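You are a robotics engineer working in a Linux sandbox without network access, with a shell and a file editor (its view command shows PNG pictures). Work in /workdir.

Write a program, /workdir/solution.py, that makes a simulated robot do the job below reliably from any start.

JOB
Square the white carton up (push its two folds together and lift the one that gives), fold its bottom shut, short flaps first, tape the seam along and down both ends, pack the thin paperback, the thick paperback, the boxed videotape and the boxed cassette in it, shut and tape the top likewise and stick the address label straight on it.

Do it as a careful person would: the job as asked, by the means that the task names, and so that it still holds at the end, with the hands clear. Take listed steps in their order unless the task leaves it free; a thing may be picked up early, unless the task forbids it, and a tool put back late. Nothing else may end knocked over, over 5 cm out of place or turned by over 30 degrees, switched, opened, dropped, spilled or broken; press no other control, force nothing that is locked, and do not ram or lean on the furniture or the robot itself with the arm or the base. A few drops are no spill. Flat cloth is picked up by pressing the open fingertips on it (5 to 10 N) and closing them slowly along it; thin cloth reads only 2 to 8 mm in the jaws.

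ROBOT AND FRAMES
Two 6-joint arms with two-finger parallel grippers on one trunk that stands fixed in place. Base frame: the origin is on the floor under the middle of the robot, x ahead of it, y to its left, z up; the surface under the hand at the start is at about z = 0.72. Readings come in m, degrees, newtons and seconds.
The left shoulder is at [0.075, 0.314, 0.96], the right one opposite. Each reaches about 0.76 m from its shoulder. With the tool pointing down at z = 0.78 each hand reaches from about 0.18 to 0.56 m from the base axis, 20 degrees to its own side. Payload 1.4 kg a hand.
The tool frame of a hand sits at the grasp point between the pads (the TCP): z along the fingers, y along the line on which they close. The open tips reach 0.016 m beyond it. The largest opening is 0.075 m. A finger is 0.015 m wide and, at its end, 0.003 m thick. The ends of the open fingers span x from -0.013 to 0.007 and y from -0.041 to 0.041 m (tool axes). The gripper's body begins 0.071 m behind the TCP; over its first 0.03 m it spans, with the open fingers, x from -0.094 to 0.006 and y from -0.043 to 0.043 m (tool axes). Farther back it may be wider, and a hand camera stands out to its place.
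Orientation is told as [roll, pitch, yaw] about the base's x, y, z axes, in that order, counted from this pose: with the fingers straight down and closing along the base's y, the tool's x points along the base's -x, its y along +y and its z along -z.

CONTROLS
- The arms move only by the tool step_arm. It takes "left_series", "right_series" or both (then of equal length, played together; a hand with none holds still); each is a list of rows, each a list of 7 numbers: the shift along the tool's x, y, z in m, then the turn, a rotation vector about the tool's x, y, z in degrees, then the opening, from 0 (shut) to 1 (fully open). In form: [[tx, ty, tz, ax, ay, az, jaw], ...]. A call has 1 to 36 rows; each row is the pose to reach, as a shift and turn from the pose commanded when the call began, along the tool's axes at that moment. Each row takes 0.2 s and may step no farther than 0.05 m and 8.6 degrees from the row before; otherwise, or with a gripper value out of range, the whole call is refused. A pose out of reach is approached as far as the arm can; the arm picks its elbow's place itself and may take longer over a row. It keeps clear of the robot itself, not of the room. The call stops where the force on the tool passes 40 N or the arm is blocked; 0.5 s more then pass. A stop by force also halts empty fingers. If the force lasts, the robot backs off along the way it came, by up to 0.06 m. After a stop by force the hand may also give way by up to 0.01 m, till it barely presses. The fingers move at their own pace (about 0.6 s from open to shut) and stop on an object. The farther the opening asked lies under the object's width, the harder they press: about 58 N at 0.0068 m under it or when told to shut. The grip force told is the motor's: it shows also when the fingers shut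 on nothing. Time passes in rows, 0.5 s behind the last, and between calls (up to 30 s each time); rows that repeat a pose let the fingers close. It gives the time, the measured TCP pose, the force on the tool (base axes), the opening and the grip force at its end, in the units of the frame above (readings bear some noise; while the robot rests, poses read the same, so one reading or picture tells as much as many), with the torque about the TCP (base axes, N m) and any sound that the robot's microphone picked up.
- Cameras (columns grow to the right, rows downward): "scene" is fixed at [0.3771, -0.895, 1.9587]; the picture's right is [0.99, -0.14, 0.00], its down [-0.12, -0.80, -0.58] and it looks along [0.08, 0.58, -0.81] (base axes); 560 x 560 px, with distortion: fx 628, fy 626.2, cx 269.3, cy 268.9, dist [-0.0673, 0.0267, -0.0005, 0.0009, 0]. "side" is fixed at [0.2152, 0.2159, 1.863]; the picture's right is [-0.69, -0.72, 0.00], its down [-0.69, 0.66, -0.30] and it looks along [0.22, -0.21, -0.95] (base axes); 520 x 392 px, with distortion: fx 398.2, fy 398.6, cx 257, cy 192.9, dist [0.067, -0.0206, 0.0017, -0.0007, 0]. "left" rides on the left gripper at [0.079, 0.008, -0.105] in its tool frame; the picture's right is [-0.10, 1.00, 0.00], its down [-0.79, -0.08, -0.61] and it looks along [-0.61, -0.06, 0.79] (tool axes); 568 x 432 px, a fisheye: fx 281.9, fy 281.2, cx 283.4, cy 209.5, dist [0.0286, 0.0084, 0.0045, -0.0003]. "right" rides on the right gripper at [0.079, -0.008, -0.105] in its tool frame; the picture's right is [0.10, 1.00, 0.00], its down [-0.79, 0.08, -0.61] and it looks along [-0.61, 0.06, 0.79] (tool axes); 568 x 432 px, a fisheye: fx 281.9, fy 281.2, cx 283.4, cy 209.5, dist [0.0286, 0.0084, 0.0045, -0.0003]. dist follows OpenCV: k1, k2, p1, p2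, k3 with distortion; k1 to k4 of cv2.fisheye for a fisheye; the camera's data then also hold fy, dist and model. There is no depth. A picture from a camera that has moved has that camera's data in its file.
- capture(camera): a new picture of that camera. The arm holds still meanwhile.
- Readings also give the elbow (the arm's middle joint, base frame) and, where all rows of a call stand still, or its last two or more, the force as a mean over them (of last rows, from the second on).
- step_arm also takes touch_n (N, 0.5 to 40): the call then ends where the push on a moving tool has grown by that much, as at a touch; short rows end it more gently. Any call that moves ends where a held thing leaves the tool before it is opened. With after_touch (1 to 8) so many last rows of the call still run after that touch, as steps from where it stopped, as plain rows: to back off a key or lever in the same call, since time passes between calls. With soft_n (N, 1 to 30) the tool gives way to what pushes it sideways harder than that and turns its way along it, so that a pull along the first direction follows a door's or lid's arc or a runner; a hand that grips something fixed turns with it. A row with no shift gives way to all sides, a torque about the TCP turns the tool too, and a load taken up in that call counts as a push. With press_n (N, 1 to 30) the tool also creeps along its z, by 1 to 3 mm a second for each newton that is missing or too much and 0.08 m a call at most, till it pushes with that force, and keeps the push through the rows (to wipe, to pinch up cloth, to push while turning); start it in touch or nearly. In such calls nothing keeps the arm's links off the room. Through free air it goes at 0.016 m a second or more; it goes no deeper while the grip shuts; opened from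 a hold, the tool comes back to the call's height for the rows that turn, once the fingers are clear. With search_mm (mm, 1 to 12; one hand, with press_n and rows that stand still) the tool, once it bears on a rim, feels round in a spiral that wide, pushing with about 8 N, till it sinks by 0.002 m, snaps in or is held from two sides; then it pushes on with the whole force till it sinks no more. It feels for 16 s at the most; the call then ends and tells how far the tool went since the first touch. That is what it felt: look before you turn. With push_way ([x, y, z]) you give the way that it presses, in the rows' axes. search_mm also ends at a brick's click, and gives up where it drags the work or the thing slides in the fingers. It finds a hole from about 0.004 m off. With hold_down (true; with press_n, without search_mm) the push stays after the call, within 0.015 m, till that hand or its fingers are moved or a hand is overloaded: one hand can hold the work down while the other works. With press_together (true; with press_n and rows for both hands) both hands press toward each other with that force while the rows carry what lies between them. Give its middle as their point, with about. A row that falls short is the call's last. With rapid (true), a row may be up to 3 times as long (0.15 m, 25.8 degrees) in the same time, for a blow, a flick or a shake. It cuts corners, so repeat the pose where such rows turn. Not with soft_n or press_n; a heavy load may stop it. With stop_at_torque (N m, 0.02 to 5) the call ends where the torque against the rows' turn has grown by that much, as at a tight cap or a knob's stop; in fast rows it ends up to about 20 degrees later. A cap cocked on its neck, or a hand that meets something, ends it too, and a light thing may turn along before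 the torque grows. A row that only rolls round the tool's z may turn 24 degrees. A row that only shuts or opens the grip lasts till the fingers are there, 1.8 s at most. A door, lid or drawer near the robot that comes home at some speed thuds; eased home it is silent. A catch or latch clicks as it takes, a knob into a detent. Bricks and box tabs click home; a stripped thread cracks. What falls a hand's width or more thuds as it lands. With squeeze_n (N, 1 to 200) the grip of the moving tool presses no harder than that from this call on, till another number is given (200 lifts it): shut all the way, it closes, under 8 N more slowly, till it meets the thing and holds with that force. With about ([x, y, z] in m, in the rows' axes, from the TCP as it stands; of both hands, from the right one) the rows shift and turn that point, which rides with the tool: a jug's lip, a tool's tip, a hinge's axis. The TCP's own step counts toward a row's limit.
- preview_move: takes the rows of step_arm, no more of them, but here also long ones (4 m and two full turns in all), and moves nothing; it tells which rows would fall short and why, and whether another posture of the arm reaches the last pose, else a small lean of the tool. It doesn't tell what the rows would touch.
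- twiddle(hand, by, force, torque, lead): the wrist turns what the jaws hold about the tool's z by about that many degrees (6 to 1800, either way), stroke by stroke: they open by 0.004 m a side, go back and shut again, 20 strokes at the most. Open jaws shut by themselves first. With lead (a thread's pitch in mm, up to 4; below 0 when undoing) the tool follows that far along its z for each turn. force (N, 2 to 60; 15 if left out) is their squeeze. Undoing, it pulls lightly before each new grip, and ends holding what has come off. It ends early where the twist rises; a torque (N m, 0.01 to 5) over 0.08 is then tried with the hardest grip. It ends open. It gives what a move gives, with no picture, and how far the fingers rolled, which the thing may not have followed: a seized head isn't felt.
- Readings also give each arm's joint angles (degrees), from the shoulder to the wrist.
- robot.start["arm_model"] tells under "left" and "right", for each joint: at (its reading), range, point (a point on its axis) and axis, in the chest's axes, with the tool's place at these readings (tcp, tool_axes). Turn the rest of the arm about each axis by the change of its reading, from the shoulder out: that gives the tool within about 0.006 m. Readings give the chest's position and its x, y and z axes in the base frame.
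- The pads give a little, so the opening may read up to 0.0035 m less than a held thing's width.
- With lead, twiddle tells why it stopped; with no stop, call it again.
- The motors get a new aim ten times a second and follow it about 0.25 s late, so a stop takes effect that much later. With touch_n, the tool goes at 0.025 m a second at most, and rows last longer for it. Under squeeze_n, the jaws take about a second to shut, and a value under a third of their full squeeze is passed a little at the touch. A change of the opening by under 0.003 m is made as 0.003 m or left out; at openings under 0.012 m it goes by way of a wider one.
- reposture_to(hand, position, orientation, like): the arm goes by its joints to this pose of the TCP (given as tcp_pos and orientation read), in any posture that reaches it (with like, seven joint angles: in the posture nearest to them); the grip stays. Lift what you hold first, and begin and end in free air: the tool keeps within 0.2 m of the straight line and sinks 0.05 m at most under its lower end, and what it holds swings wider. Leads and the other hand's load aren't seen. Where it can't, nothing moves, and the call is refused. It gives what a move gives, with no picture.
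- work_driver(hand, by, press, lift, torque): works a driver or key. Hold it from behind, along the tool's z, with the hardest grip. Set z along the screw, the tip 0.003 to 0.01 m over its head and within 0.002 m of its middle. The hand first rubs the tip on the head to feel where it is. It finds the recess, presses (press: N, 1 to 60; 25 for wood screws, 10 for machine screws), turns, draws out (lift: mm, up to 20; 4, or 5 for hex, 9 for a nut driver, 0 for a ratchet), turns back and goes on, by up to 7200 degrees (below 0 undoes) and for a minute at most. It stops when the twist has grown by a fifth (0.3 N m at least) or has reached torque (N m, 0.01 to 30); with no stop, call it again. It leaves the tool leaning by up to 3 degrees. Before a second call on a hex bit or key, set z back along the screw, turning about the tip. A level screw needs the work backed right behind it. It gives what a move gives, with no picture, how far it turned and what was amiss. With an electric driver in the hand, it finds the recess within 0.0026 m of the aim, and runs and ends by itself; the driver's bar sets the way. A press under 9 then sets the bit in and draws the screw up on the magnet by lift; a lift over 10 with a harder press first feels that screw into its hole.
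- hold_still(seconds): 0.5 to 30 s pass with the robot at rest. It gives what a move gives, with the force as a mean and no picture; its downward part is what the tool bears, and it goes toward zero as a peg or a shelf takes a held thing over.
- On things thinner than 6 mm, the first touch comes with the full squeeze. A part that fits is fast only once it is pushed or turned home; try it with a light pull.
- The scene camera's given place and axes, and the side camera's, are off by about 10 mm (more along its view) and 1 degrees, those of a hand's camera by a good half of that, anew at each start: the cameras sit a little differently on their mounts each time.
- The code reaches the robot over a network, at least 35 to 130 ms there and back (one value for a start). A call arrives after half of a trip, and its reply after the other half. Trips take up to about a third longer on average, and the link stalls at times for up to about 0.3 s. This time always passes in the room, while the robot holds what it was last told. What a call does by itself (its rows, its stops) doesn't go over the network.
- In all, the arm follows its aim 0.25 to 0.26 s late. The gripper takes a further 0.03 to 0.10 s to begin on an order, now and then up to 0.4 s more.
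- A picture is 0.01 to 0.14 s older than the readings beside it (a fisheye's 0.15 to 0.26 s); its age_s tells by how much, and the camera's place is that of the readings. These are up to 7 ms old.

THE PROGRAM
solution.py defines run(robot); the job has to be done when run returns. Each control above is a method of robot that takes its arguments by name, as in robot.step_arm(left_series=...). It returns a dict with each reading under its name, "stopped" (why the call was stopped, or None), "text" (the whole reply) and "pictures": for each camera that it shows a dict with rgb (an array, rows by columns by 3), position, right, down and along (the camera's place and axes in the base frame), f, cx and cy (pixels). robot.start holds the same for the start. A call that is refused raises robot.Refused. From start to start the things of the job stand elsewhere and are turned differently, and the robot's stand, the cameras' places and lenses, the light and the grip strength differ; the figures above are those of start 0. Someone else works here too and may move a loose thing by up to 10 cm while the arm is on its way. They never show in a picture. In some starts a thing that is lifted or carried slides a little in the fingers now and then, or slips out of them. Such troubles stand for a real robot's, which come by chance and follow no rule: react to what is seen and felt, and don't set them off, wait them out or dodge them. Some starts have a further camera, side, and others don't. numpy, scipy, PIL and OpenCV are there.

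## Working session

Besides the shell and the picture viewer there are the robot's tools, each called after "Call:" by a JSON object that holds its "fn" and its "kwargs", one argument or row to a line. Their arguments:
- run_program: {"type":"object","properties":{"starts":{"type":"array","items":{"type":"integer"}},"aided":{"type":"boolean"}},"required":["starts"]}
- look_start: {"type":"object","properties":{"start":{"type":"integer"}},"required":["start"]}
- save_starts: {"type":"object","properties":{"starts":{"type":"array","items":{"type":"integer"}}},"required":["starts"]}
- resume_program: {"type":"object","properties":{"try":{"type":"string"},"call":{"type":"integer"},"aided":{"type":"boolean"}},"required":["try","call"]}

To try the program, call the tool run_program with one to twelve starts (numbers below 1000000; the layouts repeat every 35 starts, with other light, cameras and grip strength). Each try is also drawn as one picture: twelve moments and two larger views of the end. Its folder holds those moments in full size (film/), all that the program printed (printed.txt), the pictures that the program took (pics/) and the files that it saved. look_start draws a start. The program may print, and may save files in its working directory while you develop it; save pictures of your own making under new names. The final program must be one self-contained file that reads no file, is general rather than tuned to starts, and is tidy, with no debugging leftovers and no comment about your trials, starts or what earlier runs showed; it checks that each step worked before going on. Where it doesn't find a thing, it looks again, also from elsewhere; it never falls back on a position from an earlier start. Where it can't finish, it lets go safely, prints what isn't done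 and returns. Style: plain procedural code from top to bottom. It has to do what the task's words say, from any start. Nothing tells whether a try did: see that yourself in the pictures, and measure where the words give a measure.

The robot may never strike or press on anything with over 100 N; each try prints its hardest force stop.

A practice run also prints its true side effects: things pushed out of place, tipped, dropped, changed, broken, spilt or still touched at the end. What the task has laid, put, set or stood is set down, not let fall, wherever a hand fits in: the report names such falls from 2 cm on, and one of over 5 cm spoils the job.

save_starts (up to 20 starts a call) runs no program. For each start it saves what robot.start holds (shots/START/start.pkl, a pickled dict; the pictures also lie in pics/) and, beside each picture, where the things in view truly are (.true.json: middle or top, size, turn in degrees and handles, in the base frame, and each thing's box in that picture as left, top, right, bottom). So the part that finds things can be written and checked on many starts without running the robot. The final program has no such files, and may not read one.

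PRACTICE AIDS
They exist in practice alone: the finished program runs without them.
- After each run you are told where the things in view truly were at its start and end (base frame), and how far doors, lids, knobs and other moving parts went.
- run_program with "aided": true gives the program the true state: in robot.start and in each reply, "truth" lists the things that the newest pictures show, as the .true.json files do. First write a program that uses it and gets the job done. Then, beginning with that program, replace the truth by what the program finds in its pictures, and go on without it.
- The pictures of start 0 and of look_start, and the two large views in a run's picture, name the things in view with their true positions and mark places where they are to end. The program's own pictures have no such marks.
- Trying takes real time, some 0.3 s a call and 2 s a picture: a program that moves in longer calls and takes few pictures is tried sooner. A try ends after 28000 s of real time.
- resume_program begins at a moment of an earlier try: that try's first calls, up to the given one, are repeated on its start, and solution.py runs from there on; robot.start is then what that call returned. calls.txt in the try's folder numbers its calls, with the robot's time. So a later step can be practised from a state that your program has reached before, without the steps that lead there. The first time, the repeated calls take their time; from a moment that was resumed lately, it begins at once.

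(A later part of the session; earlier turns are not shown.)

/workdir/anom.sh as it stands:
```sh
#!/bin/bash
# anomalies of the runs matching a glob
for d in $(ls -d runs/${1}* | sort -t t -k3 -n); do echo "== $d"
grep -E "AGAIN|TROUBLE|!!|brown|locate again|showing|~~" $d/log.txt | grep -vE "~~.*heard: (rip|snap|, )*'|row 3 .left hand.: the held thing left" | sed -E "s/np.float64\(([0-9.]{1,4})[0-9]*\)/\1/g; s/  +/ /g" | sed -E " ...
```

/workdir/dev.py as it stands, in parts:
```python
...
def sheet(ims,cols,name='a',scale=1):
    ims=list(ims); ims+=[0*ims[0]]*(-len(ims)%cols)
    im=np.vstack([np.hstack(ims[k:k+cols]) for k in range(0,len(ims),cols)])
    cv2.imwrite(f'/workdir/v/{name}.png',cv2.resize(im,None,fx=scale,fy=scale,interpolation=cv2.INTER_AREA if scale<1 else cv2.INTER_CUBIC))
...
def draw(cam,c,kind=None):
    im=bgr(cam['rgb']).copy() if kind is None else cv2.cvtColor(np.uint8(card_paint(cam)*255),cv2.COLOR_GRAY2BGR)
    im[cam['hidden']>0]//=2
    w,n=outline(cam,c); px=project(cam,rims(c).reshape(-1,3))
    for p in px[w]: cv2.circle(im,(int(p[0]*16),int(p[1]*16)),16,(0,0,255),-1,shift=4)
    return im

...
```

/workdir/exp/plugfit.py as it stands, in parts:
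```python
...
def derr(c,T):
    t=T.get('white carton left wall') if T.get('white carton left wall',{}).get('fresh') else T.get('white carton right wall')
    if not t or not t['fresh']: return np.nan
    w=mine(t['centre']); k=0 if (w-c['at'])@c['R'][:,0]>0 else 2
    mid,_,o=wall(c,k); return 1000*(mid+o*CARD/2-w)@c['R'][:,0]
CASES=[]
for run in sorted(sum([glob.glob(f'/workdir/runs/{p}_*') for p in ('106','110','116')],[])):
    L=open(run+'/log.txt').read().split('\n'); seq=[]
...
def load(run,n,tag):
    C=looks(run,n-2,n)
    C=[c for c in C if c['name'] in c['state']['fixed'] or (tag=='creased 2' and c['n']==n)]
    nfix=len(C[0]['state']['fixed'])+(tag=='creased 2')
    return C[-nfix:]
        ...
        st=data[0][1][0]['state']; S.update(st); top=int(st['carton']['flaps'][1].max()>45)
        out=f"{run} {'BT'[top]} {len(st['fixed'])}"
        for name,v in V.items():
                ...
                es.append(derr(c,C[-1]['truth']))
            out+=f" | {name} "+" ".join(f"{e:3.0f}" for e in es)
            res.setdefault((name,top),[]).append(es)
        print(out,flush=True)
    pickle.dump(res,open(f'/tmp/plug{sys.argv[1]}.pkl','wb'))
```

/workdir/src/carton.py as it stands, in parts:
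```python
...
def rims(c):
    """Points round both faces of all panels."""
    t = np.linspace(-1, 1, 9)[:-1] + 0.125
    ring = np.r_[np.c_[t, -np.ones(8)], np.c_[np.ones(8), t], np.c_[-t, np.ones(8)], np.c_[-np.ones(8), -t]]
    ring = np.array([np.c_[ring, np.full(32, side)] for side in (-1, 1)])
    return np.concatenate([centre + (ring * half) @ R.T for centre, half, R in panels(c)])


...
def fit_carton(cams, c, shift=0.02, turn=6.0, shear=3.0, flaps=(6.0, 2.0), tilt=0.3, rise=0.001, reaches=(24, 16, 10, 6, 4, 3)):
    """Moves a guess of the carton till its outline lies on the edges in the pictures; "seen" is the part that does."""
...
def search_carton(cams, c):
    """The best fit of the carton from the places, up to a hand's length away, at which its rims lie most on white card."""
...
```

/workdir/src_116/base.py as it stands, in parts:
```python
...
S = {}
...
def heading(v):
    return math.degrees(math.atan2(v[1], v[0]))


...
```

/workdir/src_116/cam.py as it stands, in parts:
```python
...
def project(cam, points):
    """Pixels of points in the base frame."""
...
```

Call:
{"fn": "run_program", "kwargs": {
  "starts": [94,99,76,83,88],
  "aided": true
}}

```text
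start 94: the program ran to its end; ended at 1192 s after 827 calls; force stops 0; side effects: none; picture: runs/117_start94/film.png
truly, at the start (base frame, m): thin paperback middle [0.615, 0.389, 0.782], turned 113.0 degrees; white carton inside top [0.46, 0.143, 0.798], turned -71.0 degrees; thick paperback middle [0.593, 0.44, 0.783], turned 113.0 degrees; boxed videotape middle [0.57, 0.495, 0.78], turned 113.0 degrees; boxed cassette middle [0.549, 0.543, 0.763], turned 113.0 degrees; address label middle [0.455, -0.408, 0.803], turned -88.0 degrees; white carton back bottom flap middle [0.466, -0.013, 0.731], turned to 0.0 degrees (shut 90.0, open 0.0); white carton front bottom flap middle [0.418, 0.129, 0.722], turned to 0.0 degrees (shut 90.0, open 0.0); white carton right bottom flap middle [0.481, -0.045, 0.724], turned to -0.0 degrees (shut 90.0, open 0.0); white carton left bottom flap middle [0.411, 0.164, 0.728], turned to 0.0 degrees (shut 90.0, open 0.0); white carton back wall middle [0.562, 0.019, 0.731], turned to 178.0 degrees (shut 90.0, open 0.0); white carton right wall middle [0.573, -0.014, 0.724], turned to 2.0 degrees (shut 90.0, open 0.0); white carton left wall middle [0.503, 0.195, 0.728], turned to 2.0 degrees (shut 90.0, open 0.0); blue tape gun middle [0.514, -0.264, 0.757], turned 4.0 degrees
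truly, at the end (base frame, m): white carton middle [0.517, -0.056, 0.785], turned -94.0 degrees; address label middle [0.421, -0.049, 0.85], turned -5.0 degrees; white carton right top flap middle [0.435, -0.124, 0.844], turned to 89.9 degrees (shut 90.0, open 0.0); white carton back top flap middle [0.402, -0.049, 0.848], turned to 90.2 degrees (shut 90.0, open 0.0); white carton right wall middle [0.432, -0.162, 0.785], turned to 89.4 degrees (shut 90.0, open 0.0); white carton left top flap middle [0.446, 0.023, 0.844], turned to 89.9 degrees (shut 90.0, open 0.0); white carton back wall middle [0.363, -0.046, 0.785], turned to 90.6 degrees (shut 90.0, open 0.0); white carton front top flap middle [0.479, -0.053, 0.848], turned to 90.1 degrees (shut 90.0, open 0.0); white carton left wall middle [0.448, 0.061, 0.785], turned to 89.4 degrees (shut 90.0, open 0.0); blue tape gun middle [0.517, -0.265, 0.757], turned 4.0 degrees; label feeder middle [0.481, -0.408, 0.765], turned -88.0 degrees; taping board middle [0.518, -0.338, 0.724], turned -88.0 degrees
truly, parts that move: white carton back bottom flap turns from 90 (shut) to 0 (open) degrees: 0 at the start, -21.4 to 90.3 on the way, 90 at the end; white carton front bottom flap turns from 90 (shut) to 0 (open) degrees: 0 at the start, -4.8 to 90.3 on the way, 90.1 at the end; white carton right bottom flap turns from 90 (shut) to 0 (open) degrees: -0 at the start, -0 to 119.8 on the way, 89.7 at the end; white carton left bottom flap turns from 90 (shut) to 0 (open) degrees: 0 at the start, -2.6 to 108.1 on the way, 89.7 at the end; white carton back wall turns from 90 (shut) to 0 (open) degrees: 178 at the start, 45 to 178 on the way, 90.6 at the end; white carton right wall turns from 90 (shut) to 0 (open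) degrees: 2 at the start, 2 to 135 on the way, 89.4 at the end; white carton left wall turns from 90 (shut) to 0 (open) degrees: 2 at the start, 2 to 135 on the way, 89.4 at the end; white carton left top flap turns from 90 (shut) to 0 (open) degrees: 0 at the start, 0 to 94.1 on the way, 89.9 at the end
The carton is packed, taped and labelled.

start 99: the program ran to its end; ended at 1268 s after 884 calls; force stops 0; side effects: none; picture: runs/117_start99/film.png
truly, at the start (base frame, m): white carton middle [0.435, 0.138, 0.722], turned -62.0 degrees; thin paperback middle [0.309, 0.381, 0.782], turned 11.0 degrees; white carton inside top [0.385, 0.112, 0.798], turned -62.0 degrees; thick paperback middle [0.364, 0.392, 0.783], turned 11.0 degrees; boxed videotape middle [0.422, 0.403, 0.78], turned 11.0 degrees; boxed cassette middle [0.474, 0.413, 0.763], turned 11.0 degrees; address label middle [0.391, -0.41, 0.803], turned -90.0 degrees; white carton front bottom flap middle [0.346, 0.091, 0.722], turned to 0.0 degrees (shut 90.0, open 0.0); white carton left bottom flap middle [0.333, 0.124, 0.728], turned to 0.0 degrees (shut 90.0, open 0.0); white carton back bottom flap middle [0.416, -0.042, 0.731], turned to 0.0 degrees (shut 90.0, open 0.0); white carton left wall middle [0.419, 0.169, 0.728], turned to 2.0 degrees (shut 90.0, open 0.0); white carton back wall middle [0.505, 0.006, 0.731], turned to 178.0 degrees (shut 90.0, open 0.0); order rack middle [0.391, 0.397, 0.735], turned 11.0 degrees; white carton left top flap middle [0.505, 0.215, 0.728], turned to 0.0 degrees (shut 90.0, open 0.0); white carton front top flap middle [0.525, 0.186, 0.722], turned to 0.0 degrees (shut 90.0, open 0.0); blue tape gun middle [0.455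, -0.268, 0.757], turned 2.0 degrees
truly, at the end (base frame, m): white carton middle [0.487, -0.046, 0.785], turned -95.0 degrees; address label middle [0.392, -0.036, 0.85], turned -5.0 degrees; white carton right top flap middle [0.404, -0.112, 0.844], turned to 89.9 degrees (shut 90.0, open 0.0); white carton back top flap middle [0.372, -0.035, 0.848], turned to 90.2 degrees (shut 90.0, open 0.0); white carton right wall middle [0.4, -0.15, 0.785], turned to 90.2 degrees (shut 90.0, open 0.0); white carton left top flap middle [0.416, 0.035, 0.844], turned to 89.9 degrees (shut 90.0, open 0.0); white carton front top flap middle [0.449, -0.043, 0.848], turned to 90.1 degrees (shut 90.0, open 0.0); white carton back wall middle [0.334, -0.032, 0.785], turned to 89.8 degrees (shut 90.0, open 0.0); white carton left wall middle [0.42, 0.073, 0.785], turned to 90.2 degrees (shut 90.0, open 0.0); blue tape gun middle [0.465, -0.27, 0.757], turned 1.0 degrees; label feeder middle [0.417, -0.41, 0.765], turned -90.0 degrees; taping board middle [0.456, -0.342, 0.724], turned -90.0 degrees; order rack middle [0.391, 0.397, 0.735], turned 11.0 degrees
truly, parts that move: white carton front bottom flap turns from 90 (shut) to 0 (open) degrees: 0 at the start, -4.6 to 90.3 on the way, 90 at the end; white carton left bottom flap turns from 90 (shut) to 0 (open) degrees: 0 at the start, -1 to 105.3 on the way, 89.7 at the end; white carton back bottom flap turns from 90 (shut) to 0 (open) degrees: 0 at the start, -10.6 to 90.3 on the way, 90 at the end; white carton left wall turns from 90 (shut) to 0 (open) degrees: 2 at the start, 2 to 135 on the way, 90.2 at the end; white carton back wall turns from 90 (shut) to 0 (open) degrees: 178 at the start, 45 to 178 on the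 way, 89.8 at the end; white carton left top flap turns from 90 (shut) to 0 (open) degrees: 0 at the start, 0 to 94.1 on the way, 89.9 at the end; white carton front top flap turns from 90 (shut) to 0 (open) degrees: 0 at the start, -13.4 to 90.3 on the way, 90.1 at the end; white carton right bottom flap turns from 90 (shut) to 0 (open) degrees: -0 at the start, -0 to 117.8 on the way, 89.7 at the end
The carton is packed, taped and labelled.

start 76: the program ran to its end; ended at 1291 s after 899 calls; force stops 0; side effects: none; picture: runs/117_start76/film.png
truly, at the start (base frame, m): white carton middle [0.381, 0.2, 0.722], turned 13.0 degrees; thin paperback middle [0.46, 0.446, 0.782], turned 126.0 degrees; white carton inside top [0.393, 0.145, 0.798], turned 13.0 degrees; thick paperback middle [0.427, 0.491, 0.783], turned 126.0 degrees; boxed videotape middle [0.392, 0.539, 0.78], turned 126.0 degrees; boxed cassette middle [0.36, 0.582, 0.763], turned 126.0 degrees; address label middle [0.381, -0.376, 0.803], turned -79.0 degrees; label feeder middle [0.407, -0.371, 0.765], turned -79.0 degrees; blue tape gun middle [0.415, -0.224, 0.757], turned 13.0 degrees; taping board middle [0.431, -0.296, 0.724], turned -79.0 degrees; order rack middle [0.411, 0.513, 0.735], turned 126.0 degrees; orange t-shirt middle [0.741, -0.402, 0.752], its own corners (two of the hem, then the upper outer ends) [[0.745, -0.481, 0.721], [0.737, -0.409, 0.721], [0.839, -0.353, 0.721], [0.664, -0.457, 0.721]], the middle of its top edge [0.763, -0.318, 0.725], 20% lying open; white carton left top flap middle [0.326, 0.288, 0.728], turned to 0.0 degrees (shut 90.0, open 0.0); white carton front top flap middle [0.359, 0.299, 0.722], turned to 0.0 degrees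 (shut 90.0, open 0.0); white carton left bottom flap middle [0.368, 0.098, 0.728], turned to 0.0 degrees (shut 90.0, open 0.0); white carton front bottom flap middle [0.403, 0.101, 0.722], turned to 0.0 degrees (shut 90.0, open 0.0)
truly, at the end (base frame, m): white carton middle [0.498, -0.005, 0.785], turned -95.0 degrees; address label middle [0.402, 0.004, 0.85], turned -5.0 degrees; white carton right top flap middle [0.415, -0.072, 0.844], turned to 89.9 degrees (shut 90.0, open 0.0); white carton left top flap middle [0.429, 0.075, 0.844], turned to 89.9 degrees (shut 90.0, open 0.0); white carton right wall middle [0.411, -0.11, 0.785], turned to 89.5 degrees (shut 90.0, open 0.0); white carton back top flap middle [0.383, 0.005, 0.848], turned to 90.2 degrees (shut 90.0, open 0.0); white carton left wall middle [0.432, 0.113, 0.785], turned to 89.5 degrees (shut 90.0, open 0.0); blue tape gun middle [0.415, -0.225, 0.757], turned 14.0 degrees; white carton back wall middle [0.345, 0.008, 0.785], turned to 90.5 degrees (shut 90.0, open 0.0); white carton front top flap middle [0.46, -0.001, 0.848], turned to 90.1 degrees (shut 90.0, open 0.0); label feeder middle [0.407, -0.371, 0.765], turned -78.0 degrees; taping board middle [0.431, -0.296, 0.724], turned -78.0 degrees; order rack middle [0.411, 0.513, 0.735], turned 126.0 degrees
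truly, parts that move: white carton left top flap turns from 90 (shut) to 0 (open) degrees: 0 at the start, 0 to 94.1 on the way, 89.9 at the end; white carton front top flap turns from 90 (shut) to 0 (open) degrees: 0 at the start, -11.4 to 90.3 on the way, 90.1 at the end; white carton left bottom flap turns from 90 (shut) to 0 (open) degrees: 0 at the start, 0 to 104.3 on the way, 89.7 at the end; white carton front bottom flap turns from 90 (shut) to 0 (open) degrees: 0 at the start, -3.1 to 90.3 on the way, 90.1 at the end; white carton left wall turns from 90 (shut) to 0 (open) degrees: 2 at the start, 2 to 135 on the way, 89.5 at the end; white carton back wall turns from 90 (shut) to 0 (open) degrees: 178 at the start, 45 to 178 on the way, 90.5 at the end; white carton back top flap turns from 90 (shut) to 0 (open) degrees: 0 at the start, -1.5 to 90.3 on the way, 90.2 at the end; white carton back bottom flap turns from 90 (shut) to 0 (open) degrees: 0 at the start, -19.3 to 90.3 on the way, 90 at the end
The carton is packed, taped and labelled.

start 83: the program ran to its end; ended at 1197 s after 816 calls; force stops 0; side effects: none; picture: runs/117_start83/film.png
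truly, at the start (base frame, m): white carton middle [0.506, 0.174, 0.722], turned -64.0 degrees; thin paperback middle [0.318, 0.458, 0.782], turned -13.0 degrees; white carton inside top [0.455, 0.149, 0.798], turned -64.0 degrees; thick paperback middle [0.373, 0.445, 0.783], turned -13.0 degrees; boxed videotape middle [0.431, 0.432, 0.78], turned -13.0 degrees; boxed cassette middle [0.482, 0.419, 0.763], turned -13.0 degrees; address label middle [0.424, -0.37, 0.803], turned -88.0 degrees; order rack middle [0.4, 0.439, 0.735], turned -13.0 degrees; white carton back bottom flap middle [0.48, -0.005, 0.731], turned to 0.0 degrees (shut 90.0, open 0.0); white carton front bottom flap middle [0.415, 0.13, 0.722], turned to 0.0 degrees (shut 90.0, open 0.0); white carton left bottom flap middle [0.403, 0.164, 0.728], turned to 0.0 degrees (shut 90.0, open 0.0); white carton left wall middle [0.491, 0.206, 0.728], turned to 2.0 degrees (shut 90.0, open 0.0); blue tape gun middle [0.482, -0.226, 0.757], turned 4.0 degrees; white carton back wall middle [0.571, 0.039, 0.731], turned to 178.0 degrees (shut 90.0, open 0.0); white carton left top flap middle [0.579, 0.248, 0.728], turned to 0.0 degrees (shut 90.0, open 0.0); white carton front top flap middle [0.598, 0.218, 0.722], turned to 0.0 degrees (shut 90.0, open 0.0)
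truly, at the end (base frame, m): white carton middle [0.493, -0.018, 0.785], turned -92.0 degrees; address label middle [0.402, -0.01, 0.85], turned -2.0 degrees; white carton right top flap middle [0.413, -0.088, 0.844], turned to 89.8 degrees (shut 90.0, open 0.0); white carton left top flap middle [0.419, 0.059, 0.844], turned to 89.8 degrees (shut 90.0, open 0.0); white carton back top flap middle [0.378, -0.013, 0.848], turned to 90.1 degrees (shut 90.0, open 0.0); white carton right wall middle [0.411, -0.126, 0.785], turned to 89.8 degrees (shut 90.0, open 0.0); white carton left wall middle [0.421, 0.097, 0.785], turned to 89.8 degrees (shut 90.0, open 0.0); white carton front top flap middle [0.455, -0.016, 0.848], turned to 90.1 degrees (shut 90.0, open 0.0); white carton back wall middle [0.339, -0.011, 0.785], turned to 90.2 degrees (shut 90.0, open 0.0); blue tape gun middle [0.48, -0.227, 0.757], turned 3.0 degrees; label feeder middle [0.45, -0.369, 0.765], turned -88.0 degrees; taping board middle [0.486, -0.3, 0.724], turned -88.0 degrees; order rack middle [0.4, 0.439, 0.735], turned -13.0 degrees
truly, parts that move: white carton back bottom flap turns from 90 (shut) to 0 (open) degrees: 0 at the start, -9.1 to 90.3 on the way, 90 at the end; white carton front bottom flap turns from 90 (shut) to 0 (open) degrees: 0 at the start, -5.7 to 90.3 on the way, 90.1 at the end; white carton left bottom flap turns from 90 (shut) to 0 (open) degrees: 0 at the start, -1.3 to 106.7 on the way, 89.7 at the end; white carton left wall turns from 90 (shut) to 0 (open) degrees: 2 at the start, 2 to 135 on the way, 89.8 at the end; white carton back wall turns from 90 (shut) to 0 (open) degrees: 178 at the start, 45 to 178 on the way, 90.2 at the end; white carton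 left top flap turns from 90 (shut) to 0 (open) degrees: 0 at the start, 0 to 94.1 on the way, 89.8 at the end; white carton front top flap turns from 90 (shut) to 0 (open) degrees: 0 at the start, -9.7 to 90.3 on the way, 90.1 at the end; white carton right bottom flap turns from 90 (shut) to 0 (open) degrees: -0 at the start, -0 to 124.8 on the way, 89.7 at the end
The carton is packed, taped and labelled.

start 88: the program ran to its end; ended at 1115 s after 802 calls; force stops 0; side effects: none; picture: runs/117_start88/film.png
truly, at the start (base frame, m): white carton middle [0.482, 0.01, 0.722], turned -106.0 degrees; thin paperback middle [0.668, 0.27, 0.782], turned -173.0 degrees; white carton inside top [0.428, 0.026, 0.798], turned -106.0 degrees; thick paperback middle [0.613, 0.264, 0.783], turned -173.0 degrees; boxed videotape middle [0.554, 0.256, 0.78], turned -173.0 degrees; boxed cassette middle [0.501, 0.25, 0.763], turned -173.0 degrees; address label middle [0.459, -0.506, 0.803], turned -89.0 degrees; white carton back bottom flap middle [0.343, -0.105, 0.731], turned to 0.0 degrees (shut 90.0, open 0.0); white carton right bottom flap middle [0.337, -0.14, 0.724], turned to -0.0 degrees (shut 90.0, open 0.0); white carton front bottom flap middle [0.385, 0.039, 0.722], turned to 0.0 degrees (shut 90.0, open 0.0); white carton back wall middle [0.44, -0.134, 0.731], turned to 178.0 degrees (shut 90.0, open 0.0); white carton left bottom flap middle [0.399, 0.071, 0.728], turned to 0.0 degrees (shut 90.0, open 0.0); white carton right wall middle [0.43, -0.168, 0.724], turned to 2.0 degrees (shut 90.0, open 0.0); white carton left wall middle [0.492, 0.044, 0.728], turned to 2.0 degrees (shut 90.0, open 0.0); white carton back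 top flap middle [0.537, -0.162, 0.731], turned to 0.0 degrees (shut 90.0, open 0.0); white carton right top flap middle [0.524, -0.195, 0.724], turned to -0.0 degrees (shut 90.0, open 0.0)
truly, at the end (base frame, m): white carton middle [0.515, -0.026, 0.785], turned -93.0 degrees; address label middle [0.416, -0.021, 0.85], turned -3.0 degrees; white carton right top flap middle [0.434, -0.095, 0.844], turned to 89.8 degrees (shut 90.0, open 0.0); white carton back top flap middle [0.4, -0.019, 0.848], turned to 90.1 degrees (shut 90.0, open 0.0); white carton left top flap middle [0.443, 0.052, 0.844], turned to 89.8 degrees (shut 90.0, open 0.0); white carton right wall middle [0.432, -0.133, 0.785], turned to 89.8 degrees (shut 90.0, open 0.0); white carton left wall middle [0.445, 0.09, 0.785], turned to 89.8 degrees (shut 90.0, open 0.0); white carton back wall middle [0.362, -0.017, 0.785], turned to 90.2 degrees (shut 90.0, open 0.0); white carton front top flap middle [0.477, -0.024, 0.848], turned to 90.1 degrees (shut 90.0, open 0.0); blue tape gun middle [0.515, -0.364, 0.757], turned 2.0 degrees; order rack middle [0.589, 0.257, 0.735], turned -173.0 degrees; taping board middle [0.523, -0.437, 0.724], turned -89.0 degrees; label feeder middle [0.485, -0.505, 0.765], turned -89.0 degrees
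truly, parts that move: white carton back bottom flap turns from 90 (shut) to 0 (open) degrees: 0 at the start, -22.8 to 90.3 on the way, 90 at the end; white carton right bottom flap turns from 90 (shut) to 0 (open) degrees: -0 at the start, -0 to 116.9 on the way, 89.7 at the end; white carton front bottom flap turns from 90 (shut) to 0 (open) degrees: 0 at the start, -1.5 to 90.3 on the way, 90 at the end; white carton back wall turns from 90 (shut) to 0 (open) degrees: 178 at the start, 45 to 178 on the way, 90.2 at the end; white carton left bottom flap turns from 90 (shut) to 0 (open) degrees: 0 at the start, -2.9 to 106.7 on the way, 89.7 at the end; white carton right wall turns from 90 (shut) to 0 (open) degrees: 2 at the start, 2 to 135.1 on the way, 89.8 at the end; white carton left wall turns from 90 (shut) to 0 (open) degrees: 2 at the start, 2 to 135.1 on the way, 89.8 at the end; white carton back top flap turns from 90 (shut) to 0 (open) degrees: 0 at the start, -0.1 to 90.3 on the way, 90.1 at the end
The carton is packed, taped and labelled.
```

```bash
cd /workdir && ./anom.sh 117; cat ends.py; rm -f v/a.png; python3 ends.py 117; python3 final.py; cp solution.py tidy_117.py
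```

```text
== runs/117_start76
 brown [1.0, 1.0, 1.0]| brown [1.0, 1.0, 1.0]| locate again 0.4486| showing 0.0|
== runs/117_start83
 brown [1.0, 1.0, 1.0]| brown [1.0, 1.0, 1.0]| showing 0.0|
== runs/117_start88
 brown [1.0, 1.0, 1.0]| brown [1.0, 1.0, 1.0]| showing 0.0|
== runs/117_start94
 brown [1.0, 1.0, 1.0]| AGAIN the tape gun lies the wrong way| brown [1.0, 1.0, 1.0]| showing 0.0|
== runs/117_start99
 brown [1.0, 1.0, 1.0]| AGAIN a short flap has sprung up| brown [1.0, 1.0, 1.0]| showing 0.0|
exec(open('/workdir/dev.py').read())
ims=[]
for run in sum([runs(p) for p in sys.argv[1:]],[]):
    n=marks(run)[-1][1]; L=looks(run,n-6,n+1)
    for name,r in (('scene',85),('left',110)):
        c=[c for c in L if c['name']==name]
        if c: ims.append(tag(crop(c[-1],c[-1]['state']['carton']['at']+0.03*EZ,r),run[4:]))
sheet(ims,6)
unused: [] debug left: set()
2310 lines
```

View /workdir/v/a.png

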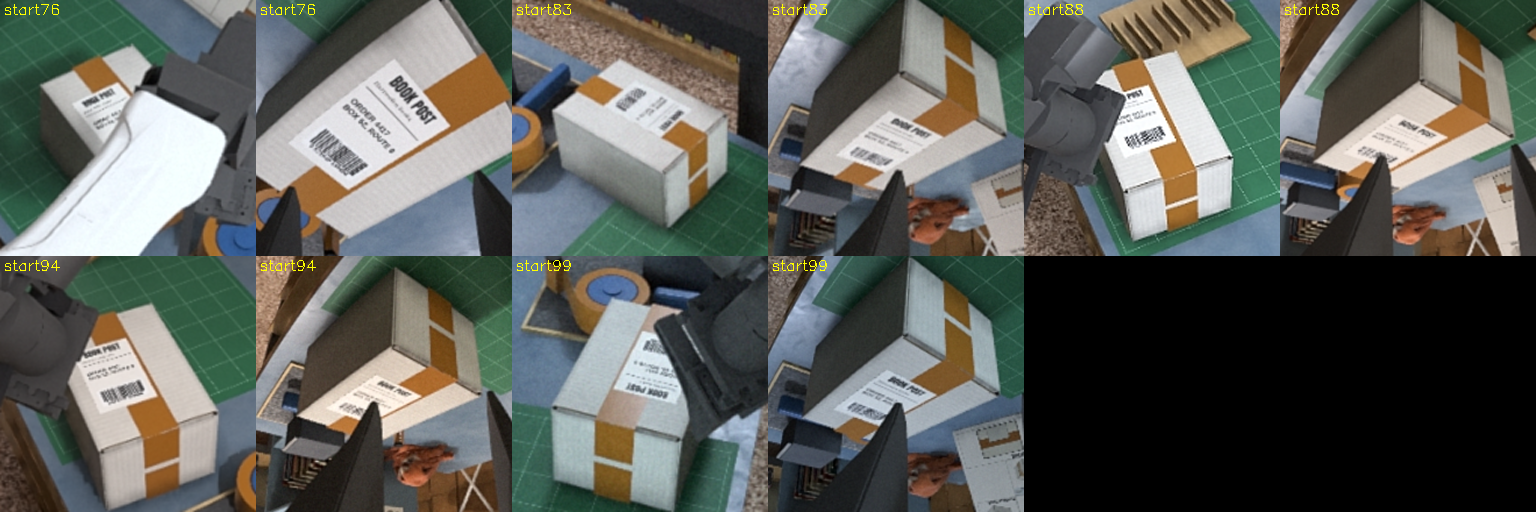

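```bash
cd /workdir && grep -n -B22 -A22 "AGAIN a short" runs/117_start99/log.txt | cut -c1-190; grep -n -B12 -A12 "AGAIN the tape gun" runs/117_start94/log.txt | cut -c1-200
```

```text
240-   L 532 want [-30.  40.  81.] err [4. 2. 1.] [ 0.2 -0.9 -0.2] F [-1.  0.  1.] w 0.0163
241-   L 533 want [-30.  51.  48.] err [-1.  2.  4.] [ 0.   0.2 -0.6] F [5. 2. 5.] w 0.0163
242-   L 534 want [-30.  51.  48.] err [-2.  5.  1.] [ 0.7  0.5 -0.5] F [9. 4. 4.] w 0.0163
243-   I off n=538: thin [-10. -53.  58.] y-14 t90 thick [-13. -28.  59.] y-12 t90 boxed [-11.   0.  57.] y-15 t90 boxed [-31.  67.  38.] y0 t90
244-#### mark pack the boxed cassette call 538 t 773.3
245-   bring 0 1.0
246-   flap 0 0.0025
247-#### mark crease the near top flap call 553 t 792.2
248-   bring 0 1.0
249-   [creased 0] t=795.5 n=559 at [455. -20. 783.] az 130.1 sh 90 fl [24.  1. -0.  2.] seen 0.87 | err [-1. -1. -4.] -0.4 tilt 90 | b-0 f-0 l24 l90 r-1
250-   flap 2 0.0027
251-   [creased 2] t=809.0 n=570 at [459. -20. 783.] az 130.4 sh 90 fl [24.  1. 22.  4.] seen 0.78 | err [-2. -1. -4.] -0.0 tilt 90 | b-0 f-0 l24 l90 r25
252-   [bear] t=815.9 n=574 at [468. -40. 782.] az 129.3 sh 90 fl [100.  -1.  23.   3.] seen 0.59 | err [-24.   5.  -3.] -1.2 tilt 90 | b-0 f-0 l94 l90 r25
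253-        l tip [82. -6.  2.] err [-33. -10.  60.] rerr [-6. 15. -1.] F [-0.  1. 13.] w 0.0
254-   [pressed] t=823.2 n=577 at [459. -21. 782.] az 129.9 sh 90 fl [100.  -1. 110.   1.] seen 0.62 | err [-3. -1. -3.] -0.6 tilt 90 | b-0 f-0 l94 l90 r35
255-        r tip [-87.   1.  -1.] err [-23. -25.  31.] rerr [-7.  7. -1.] F [ 1.  5. 25.] w 0.045
256-   [slid] t=827.4 n=580 at [434.  -0. 783.] az 125.0 sh 90 fl [100.  -3. 110.  -0.] seen 0.78 | err [-1. -1. -3.] -0.4 tilt 90 | b-0 f-0 l94 l90 r26
257-        r tip [-74.   5.  -6.] err [-36. -10.   0.] rerr [-2.  9. -0.] F [-12.  -9.  -3.] w 0.075
258-   [plugged] t=834.5 n=588 at [417.  26. 783.] az 124.1 sh 90 fl [100.  -1. 110.  -0.] seen 0.86 | err [-2. -1. -3.] -0.3 tilt 90 | b-0 f-0 l56 l90 r26
259-        r tip [-73.   7.  -5.] err [-21.  -8.   7.] rerr [-2.  6. -0.] F [-6.  0.  5.] w 0.075
260-   flap 3 0.0025
261-   bent 20 0.0072 [ 0.  13.6  9. ]
262:   AGAIN a short flap has sprung up
263-   bring 0 1.0
264-   carry [  0.437  -0.02  130.     28.302  45.094   0.498  35.005  25.167   0.318] -0.0026 1.0
265-   [squeezed] t=867.9 n=609 at [379.  87. 783.] az 117.4 sh 90 fl [46. -0. 49.  4.] seen 0.68 | err [13.  4. -3.] 1.0 tilt 90 | b-0 l56 l90 r26
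266-        l tip [122. -10. -51.] err [0. 0. 0.] rerr [0. 0. 0.] F [ 0. -1.  2.] w 0.0
267-        r tip [-137.    1.  -71.] err [0. 0. 0.] rerr [0. 0. 0.] F [-1. -2.  1.] w 0.0
268-   [carried] t=885.2 n=619 at [434. -13. 785.] az 126.0 sh 90 fl [46.  0. 49.  4.] seen 0.80 | err [ 0. -1. -1.] -0.5 tilt 90 | b-0 f1 l56 l90 r26
269-   bring 1 1.0
270-   [creased 0] t=885.2 n=619 at [434. -13. 785.] az 126.0 sh 90 fl [46.  0. 49.  4.] seen 0.80 | err [ 0. -1. -1.] -0.5 tilt 90 | b-0 f1 l56 l90 r26
271-   flap 2 0.0
272-   flap 2 0.0
273-   flap 2 0.0027
274-   [creased 2] t=913.1 n=644 at [437. -15. 785.] az 126.0 sh 90 fl [43.  1. 24.  3.] seen 0.83 | err [-1. -2. -1.] -0.5 tilt 90 | b-0 f1 l56 r24
275-   [bear] t=920.0 n=648 at [437. -14. 785.] az 126.2 sh 90 fl [100.   1.  24.   2.] seen 0.77 | err [-0. -1. -1.] -0.3 tilt 90 | b-0 f1 l94 l90 r24
276-        l tip [61. -3. -0.] err [-30. -11.  55.] rerr [-7. 13. -1.] F [-0. -0. 13.] w 0.0
277-   [pressed] t=926.8 n=651 at [436. -18. 785.] az 128.0 sh 90 fl [100.   2. 110.   0.] seen 0.72 | err [ 1.  2. -1.] 1.5 tilt 90 | b-0 f1 l94 l90 r94
278-        r tip [-35.   7.  -9.] err [  6. -12.  24.] rerr [-4. -0.  1.] F [ 7. 12. 33.] w 0.0441
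279-   [slid] t=929.5 n=654 at [435. -19. 784.] az 128.5 sh 90 fl [100.   4. 110.   3.] seen 0.65 | err [ 1.  3. -1.] 2.1 tilt 90 | b-0 f1 l94 l90 r92
280-        r tip [-6. 16. -4.] err [-5. -7.  2.] rerr [-2.  2.  1.] F [-2. -7.  1.] w 0.0745
281-   [plugged] t=935.1 n=660 at [437. -14. 785.] az 126.1 sh 90 fl [100.   3. 110.   3.] seen 0.77 | err [ 1. -1. -0.] -0.3 tilt 90 | b-0 f1 l85 l90 r94
282-        r tip [-6. 23. -8.] err [-6. -5.  5.] rerr [-1.  1.  0.] F [-2. -1.  6.] w 0.0744
283-   flap 3 0.0025
284-   bent 20 0.0025 [4.  0.4 1.3]
269-   lean 67
270-   [78] t=877.5 n=604 at [455. -38. 785.] az 133.2 sh 90 fl [88.  0. 88. 40.] seen 0.77 | err [ 0.  2. -2.] 0.1 tilt 90 | b75 f38 l89 l90 r89
271-        l tip [87. 26. 17.] err [-3.  0.  6.] rerr [-5.  4. -1.] F [3. 1. 3.] w 0.0029
272-#### mark fold the long top flaps call 606 t 896.4
273-#### mark parked call 606 t 896.4
274-   bring 0 0.0211
275-   [creased] t=902.4 n=612 at [454. -37. 785.] az 133.2 sh 90 fl [88. 45. 88. 39.] seen 0.87 | err [-0. -0. -1.] -0.8 tilt 90 | b42 f38 l86 l89 r87
276-   [held] t=914.0 n=623 at [453. -37. 784.] az 133.9 sh 90 fl [90. 89. 90. 89.] seen 0.99 | err [ 1.  0. -2.] -0.1 tilt 90 | b90 f90 l90 l89 r90
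277-        l tip [44. -1.  8.] err [-63.  -5.  63.] rerr [-2. 19. -1.] F [-2. -0. 19.] w 0.0435
278-#### mark held call 623 t 914.0
279-   find gun [ 0.333 -0.364] 44.5 0.24
280-   room at gun -0.0013
281:   AGAIN the tape gun lies the wrong way
282-   find gun [ 0.332 -0.36 ] 44.0 0.22
283-   room at gun 0.0128
284-   G taken n 640 handle [ 332. -363.  757.] 43.0 0 w 0.0218 grip [20.  0. -4.] true [22.  1. -4.] rot [ 0.  -0.1  1.2] err [1. 1. 0.] q [ -2.  33. 120.  28.  90. -47.]
285-   G carried 0.025 n 642 handle [ 335. -363.  781.] 48.0 1 w 0.0218 grip [20.  0. -4.] true [22.  1. -3.] rot [ 0.  -0.5  0.5] err [ 0.  2. -1.] q [ -2.  29. 120.  32.  90. -51.]
286-#### mark parked call 644 t 949.6
287-   bring 0 0.021
288-   [creased] t=955.7 n=650 at [454. -38. 786.] az 133.1 sh 90 fl [90. 83. 90. 85.] seen 0.73 | err [-1. -1.  0.] -1.0 tilt 90 | b52 f51 l87 l89 r87
289-   [held] t=966.9 n=661 at [453. -37. 786.] az 133.8 sh 90 fl [90. 90. 90. 86.] seen 0.95 | err [ 1. -0.  0.] -0.3 tilt 90 | b90 f90 l90 l89 r90
290-        l tip [44.  2.  7.] err [-62.  -2.  62.] rerr [-2. 18. -2.] F [ 0. -1. 19.] w 0.0438
291-#### mark held call 661 t 966.9
292-   find gun [ 0.338 -0.362] 51.0 0.25
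293-   room at gun 0.0127
```

```bash
cd /workdir && cat src/gun.py
```

```text
# ---------------------------------------------------------------- handling the tape gun

ROLL, ROLLER = vec(0.13, 0.027, 0.0235), vec(0.234, -0.033, 0.002)
GUN_BALLS = np.vstack([line((-0.05, 0, 0), (0.05, 0, 0), 6, 0.014), line((0.16, -0.02, 0), (0.228, -0.022, 0), 4, 0.025)]
                      + [[0.129 + 0.025 * cosd(a), 0.027 + 0.025 * sind(a), 0, 0.029] for a in range(0, 360, 45)])


def gun_grip(x, slope, side):
    """A hand's pose in the gun's frame; side is -1 where the hand's camera is over the tape roll."""
    return vec(x, 0, -0.004), axes((cosd(slope), 0, -sind(slope)), y=side * EY)


PLAIN_GRIP, TAPING_GRIP = gun_grip(0.018, 90, 1), gun_grip(0.04, 88, -1)


def over_gun(spot, grip, lift=0.0, jaw=0.0):
    R = rot(EZ, spot[1])
    return spot[0] + R @ grip[0] + (HANDLE - TABLE + lift) * EZ, R @ grip[1], jaw


def gun_balls(spot, lift=0.0):
    return np.c_[GUN_BALLS[:, :3] @ rot(EZ, spot[1]).T + spot[0] + (HANDLE - TABLE + lift) * EZ, GUN_BALLS[:, 3]]


def parking():
    """A place on the board where the gun lies turned so far that the hand can also take it the other way round."""
    board, things = S["board"], obstacles("table", "gun", "board")

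    def spot(x):
        return beside(board, x[0], x[1]), board[1] + x[2]

    def merit(x):
        rests = vec((0.1, 0.02), (0.15, 0.02)) @ rot(EZ, x[2])[:2, :2].T + x[:2]
        ways = [over_gun(spot(x), grip, lift, 0.6) for grip in (PLAIN_GRIP, TAPING_GRIP) for lift in (0, 0.06)]
        return min(gap(gun_balls(spot(x)), things), ease("right", ways, "table", "gun", "board"), (vec(0.165, 0.13) - np.abs(rests)).min(),
                   0.02 if x[2] > 0 else 0.015)
    starts = [(x, y, yaw) for x, y in ((-0.19, -0.03), (-0.19, 0.0), (-0.17, 0.02)) for yaw in (35, 50, 65, 80)]
    starts += [(x, y, yaw) for x, y in ((0, 0.1), (0.04, 0.1), (-0.04, 0.12)) for yaw in (-50, -65, -80)]
    x, room = search(merit, starts, (0.015, 0.015, 6), 200)
    log("   parking", x, room)
    return spot(x)


def gun_load(at, R):
    return np.c_[(GUN_BALLS[:, :3] - at) @ R, GUN_BALLS[:, 3]]


def hold_gun(at, R):
    """Notes the hand's pose in the frame of the gun that it holds."""
    S["grip"] = at, R
    S["right"].update(load=[gun_load(at, R)], weight=(4.5, (vec(0.11, 0.01, 0) - at) @ R))


def see_gun():
    """Notes how far the gun has slid and tipped in the fingers, by the edges of its tape roll in the hand's camera."""
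    cam, hand, (at, R) = unmasked(look("right")), S["right"], S["grip"]
    warm = np.clip(cv2.GaussianBlur(paint(cam, "warm"), (0, 0), 1.5), 0, 0.7)
    rings = ROLL + vec(0.0392, 0.0368, 0.0548, 0.0572)[:, None, None] * np.array([(cosd(a), sind(a), 0) for a in range(100, 261, 4)])

    def merit(x):
        values, seen = sample(cam, warm, project(cam, hand["p"] + (rings - at - (x[0], x[1], 0)) @ rot(EY, x[2]) @ R @ hand["R"].T))
        return ((values[::2] - values[1::2]) * (seen[::2] & seen[1::2])).mean()
    x, contrast = search(merit, [(x / 1000, 0, pitch) for x in range(-24, 9, 2) for pitch in range(-24, 7, 2)], (0.001, 0.001, 0.7), 200)
    log("   see gun", np.round(x * (1000, 1000, 1), 1), contrast, hand["width"])
    if contrast > 0.2:
        hold_gun(at + x[0] * EX, rot(EY, x[2]) @ R)


def room_at_gun(spot, grip):
    return ease("right", [over_gun(spot, grip, lift, 0.64) for lift in (0, 0.04)], "table", "board", "gun")


def drag_gun(shift):
    """Slides the gun with the fingertips pressed on the middle of its tape roll."""
    hub, R = beside(S["gun"], *ROLL[:2], 0.786 - TABLE), rot(EZ, S["gun"][1]) @ rot(EY, -15) @ DOWN
    travel("right", finger(hub + 0.03 * EZ, R, 0))
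    reach_to("right", finger(hub + 0.008 * EZ, R, 0))
    go(right=[leaning("right", finger(hub + part * shift, R, 0), 8 * part * unit(shift) - 12 * EZ) for part in (0, 0.3, 1)], step=0.008, rest=1)
    show("dragged", ["right"])
    go(right=[(S["right"]["p"], R), (S["right"]["p"] + 0.05 * EZ,)])
    put("gun", (S["gun"][0] + shift, S["gun"][1]))


def take_gun(grip):
    """Grips the gun's handle, and notes how the gun lies in the hand."""
    hand = S["right"]
    for _ in range(6):
        old = S["gun"]
        travel("right", over_gun(old, grip, 0.1, 1.0), rest=1)
        put("gun", spot_of("gun", pictures("right"), old[0], 0.12, old[1], 40, ["right"]))
        at, yaw = spot = S["gun"]
        log("   room at gun", room_at_gun(spot, grip))
        if grip is TAPING_GRIP and room_at_gun(spot, grip) < 0:
            raise Again("the tape gun lies the wrong way")
        if np.linalg.norm(at - old[0]) > 0.02 or abs(wrapped(yaw - old[1])) > 8:
            continue
        if room_at_gun(spot, grip) < 0:
            drag_gun(max((rot(EZ, a) @ vec(0.03, 0, 0) for a in range(0, 360, 30)), key=lambda shift: room_at_gun((at + shift, yaw), grip)))
            continue
        for lift in (0.04, 0.0):
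            reach_to("right", over_gun(spot, grip, lift, 0.64))
        go(right=(None, None, 0), rest=2, squeeze_n=200)
        x, _, z = (hand["p"] - at - (HANDLE - TABLE) * EZ) @ rot(EZ, yaw)
        if 0.016 < hand["width"] < 0.028 and z < 0.006:
            hold_gun(vec(x, 0, z), axes((hand["R"][:, 2] @ rot(EZ, yaw)) * vec(1, 0, 1), y=grip[1][:, 1]))
            S.setdefault("gun's place", spot)
            del S["room"]["gun"]
            tg("taken")
            return
        let_go("right", 0.6, 0.08 * EZ)
    raise Trouble("the tape gun is not gripped")


def lay_gun(spot):
    go(right=[over_gun(spot, S["grip"], 0.025), over_gun(spot, S["grip"], -0.002)], step=0.008, rest=1)
    let_go("right", 0.6, 0.1 * EZ)
    put("gun", spot)


def park_held_gun():
    see_gun()
    travel("right", over_gun(S["parking"], S["grip"], 0.07), rest=1)
    see_gun()
    lay_gun(S["parking"])


def shift_gun(to):
    """Carries the gun from where it lies to another place on the board."""
    take_gun(PLAIN_GRIP)
    at, yaw = S["gun"]
    spots = [(at + t * (to[0] - at), yaw + t * wrapped(to[1] - yaw)) for t in np.linspace(0, 1, 7)]
    lift = max((0.025, 0.09), key=lambda z: min(ease("right", [over_gun(spot, S["grip"], z) for spot in spots[1:-1]], "table", "board"), 0.008))
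    go(right=[over_gun(spot, S["grip"], lift) for spot in spots], step=0.02)
    snap("right"); tg("carried %g" % lift)
    lay_gun(to)


def recover_gun():
    """Lays the gun down if it is still held, or looks for it below the hand from which it has slipped."""
    if S["right"]["load"]:
        park_held_gun()
    if "gun" not in S["room"]:
        hand, (at, R) = S["right"], S["grip"]
        R = hand["R"] @ R.T
        below = (hand["p"] - R @ at) * vec(1, 1, 0) + TABLE * EZ
        put("gun", spot_of("gun", pictures() + [view("right", below)], below, 0.25, hands=["right"]))


def park_gun():
    recover_gun()
    if "parking" not in S:
        S["parking"] = parking()
    if room_at_gun(S["gun"], TAPING_GRIP) < 0.003:
        shift_gun(S["parking"])


def return_gun():
    recover_gun()
    at, yaw = S["gun's place"]
    if np.linalg.norm(S["gun"][0] - at) > 0.015 or abs(wrapped(S["gun"][1] - yaw)) > 8:
        shift_gun((at, yaw))
```

```bash
cd /workdir && cat > exp/misfit99.py <<'P'
__name__='x'
exec(open('/workdir/exp/plugfit.py').read())
run='117_start99'
ims=[]
for tag_,n in (('bear',574),('pressed',577)):
    C=load(run,n,tag_); st=C[0]['state']; S.update(st); c=st['carton']
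    print(tag_,[x['name'] for x in C],c['at'],c['flaps'][0], derr(c,C[-1]['truth']))
    for name,f in (('local',fit_carton(C,c)),('tight',fit_carton(C,c,shift=0.005,turn=2,reaches=(10,6,4,3))),('search',search_carton(C,c))):
        print('  ',name,f['at'],round(heading(f['R'][:,0]),1),round(f['seen'],2),round(derr(f,C[-1]['truth']),1))
        im=draw(C[0],f); u,v=project(C[0],c['at']).astype(int); ims.append(cv2.resize(im[v-110:v+110,u-110:u+110],(440,440),interpolation=cv2.INTER_CUBIC))
sheet(ims,3)
P
rm -f v/a.png; python3 exp/misfit99.py
```

```text
bear ['scene', 'side'] [ 0.4588 -0.0204  0.7826] [100.   0.  24.   0.] -1.1193015616822801
   local [ 0.4677 -0.0397  0.7824] 129.1 0.58 -21.6
   tight [ 0.4593 -0.022   0.7823] 130.3 0.54 -2.7
   search [ 0.4679 -0.0402  0.7825] 129.3 0.59 -22.1
pressed ['scene', 'side'] [ 0.4679 -0.0402  0.7825] [100.   0. 110.   0.] -22.137562849605107
   local [ 0.4593 -0.021   0.7824] 129.9 0.62 -1.9
   tight [ 0.4668 -0.0346  0.7824] 128.5 0.63 -17.1
   search [ 0.4991 -0.1967  0.7824] 169.8 0.32 -47.7
```

View /workdir/v/a.png

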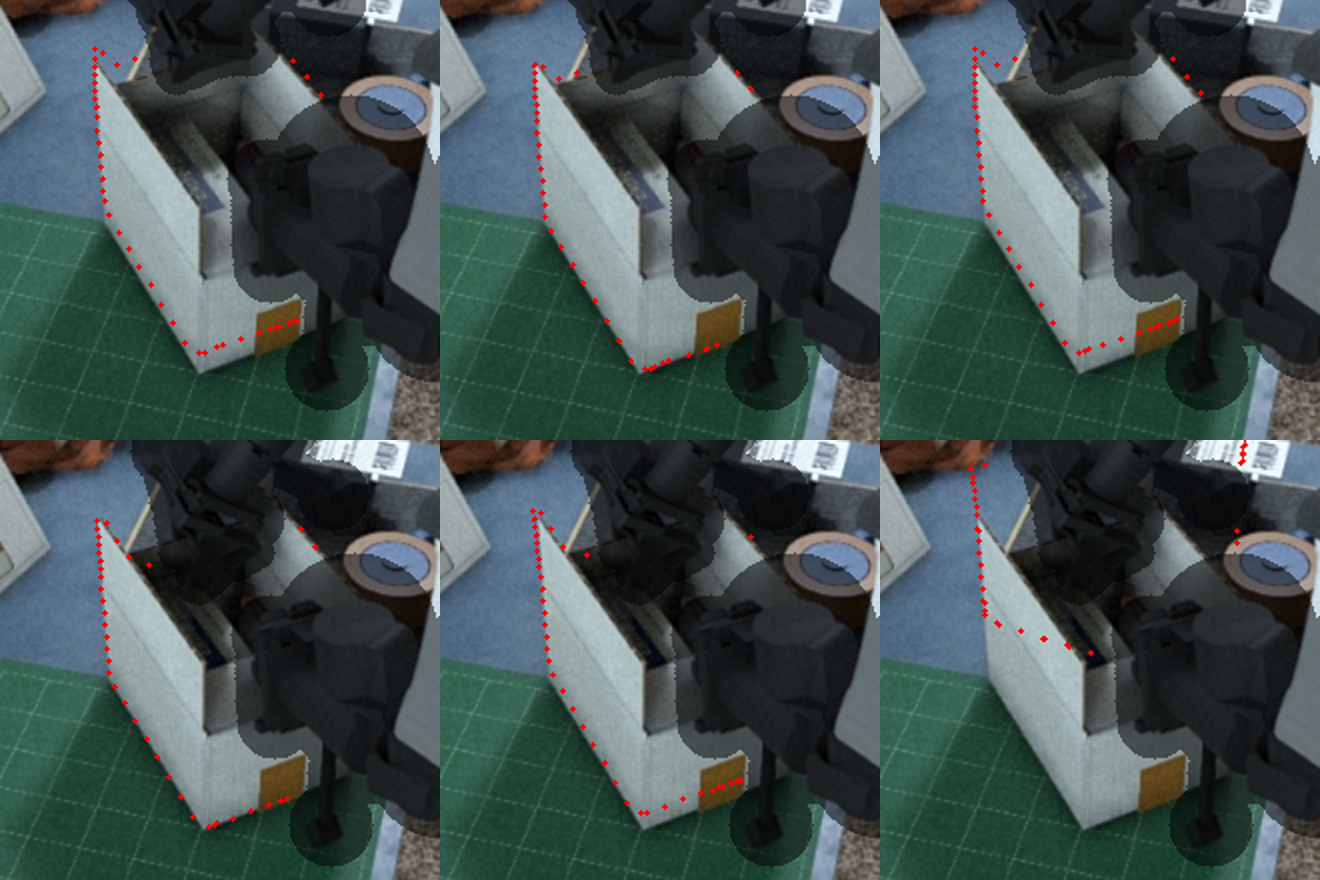

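```bash
cd /workdir && cat > exp/plugfit2.py <<'P'
__name__='x'
exec(open('/workdir/exp/plugfit.py').read().replace("('106','110','116')","('106','110','116','117')"))
_outline=outline
def outline_b(cam,c):
    which,normal=_outline(cam,c)
    d,m,u=((rims(c).reshape(-1,3)[which]-c['at'])@c['R']).T
    keep=~((np.abs(m)<0.03)&(u<-0.05)&(c['flaps'][1].min()>45))
    return which[keep],normal[keep]
def loose(C,c): return fit_carton(C,c)
def both(C,c):
    a=fit_carton(C,c,shift=0.005,turn=2,reaches=(8,6,4,3)); b=fit_carton(C,c)
    return b if b['seen']>a['seen']+0.08 else a
res={}
for run,seq in CASES[int(sys.argv[1])::2]:
    data=[(tag_,load(run,n,tag_)) for tag_,n in seq]
    st=data[0][1][0]['state']; S.update(st); top=int(st['carton']['flaps'][1].max()>45)
    out=f"{run} {'BT'[top]} {len(st['fixed'])}"; worst=0
    for name,f,o in (('now',loose,_outline),('b',loose,outline_b),('a',both,_outline),('ab',both,outline_b)):
        outline=o; c=dict(st['carton']); es=[]
        for tag_,C in data:
            c['flaps']=C[0]['state']['carton']['flaps'].copy()
            new=f(C,c)
            if new['seen']>0.5: c=new
            es.append(derr(c,C[-1]['truth']))
        out+=f" | {name} "+" ".join(f"{e:3.0f}" for e in es); worst=max(worst,np.nanmax(np.abs(es+[0])))
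        res.setdefault((name,top),[]).append(es)
    if worst>4.5: print(out,flush=True)
pickle.dump(res,open(f'/tmp/plug{sys.argv[1]}.pkl','wb'))
P
(python3 exp/plugfit2.py 0 > /tmp/c0 2>&1 & python3 exp/plugfit2.py 1 > /tmp/c1 2>&1; wait); cat /tmp/c0 /tmp/c1 | sort; python3 - <<'P'
import pickle,numpy as np
a,b=[pickle.load(open(f'/tmp/plug{i}.pkl','rb')) for i in (0,1)]
for k in sorted(set(a)|set(b)):
    e=np.array([x for x in a.get(k,[])+b.get(k,[]) if len(x)==5]); print(k,len(e),np.round(np.nanmean(e,0),1),np.round(np.nanstd(e,0),1),np.round(np.nanmax(np.abs(e),0),1))
P
```

```text
116_start97 B 2 | now   0   3   6   5   7 | b   0   3   6   5   7 | a   1   2   5   5   2 | ab   1   2   5   5   2
116_start98 T 2 | now  -4  -7  -5  -5  -5 | b  -4  -7  -5  -4  -5 | a  -4  -6  -5  -5  -5 | ab  -4  -6  -5  -4  -5
117_start99 T 2 | now  -1 -22  -2   0  -2 | b  -1 -22  -2   0  -2 | a  -1  -3  -2  -0  -2 | ab  -1 -21 -15  -1  -2
('a', 0) 40 [-0.7  0.3  0.6  0.6 -0.1] [1.2 1.4 1.6 1.7 1.4] [3.4 3.  4.8 5.  3.3]
('a', 1) 41 [-0.4 -0.3 -0.1  0.  -0.2] [1.1 1.5 1.5 1.5 1.3] [3.7 6.1 4.9 4.7 5.1]
('ab', 0) 40 [-0.7  0.3  0.6  0.6 -0.1] [1.2 1.4 1.6 1.7 1.4] [3.4 3.  4.8 5.  3.3]
('ab', 1) 41 [-0.3 -0.6 -0.3  0.2 -0.1] [1.1 3.5 2.7 1.4 1.3] [ 3.7 21.  14.6  3.7  4.9]
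('b', 0) 40 [-0.8  0.2  0.7  0.6  0.2] [1.2 1.6 1.6 1.7 1.7] [3.4 3.7 5.7 5.5 6.5]
('b', 1) 41 [-0.3 -0.7 -0.   0.2 -0.2] [1.1 3.6 1.5 1.3 1.3] [ 3.7 21.7  4.7  4.1  5.1]
('now', 0) 40 [-0.8  0.2  0.7  0.6  0.2] [1.2 1.6 1.6 1.7 1.7] [3.4 3.7 5.7 5.5 6.5]
('now', 1) 41 [-0.5 -0.8 -0.1 -0.1 -0.2] [1.1 3.6 1.5 1.7 1.3] [ 3.9 21.6  4.8  4.7  5.1]
```

```bash
cd /workdir && sed -i 's/im=draw(C\[0\],f); u,v=project(C\[0\],c\[.at.\]).astype(int); ims.append(cv2.resize(im\[v-110:v+110,u-110:u+110\]/im=draw(C[1],f); u,v=project(C[1],c["at"]).astype(int); ims.append(cv2.resize(im[v-80:v+80,u-80:u+80]/' exp/misfit99.py && rm -f v/a.png && python3 exp/misfit99.py >/dev/null
```

```text
(no output)
```

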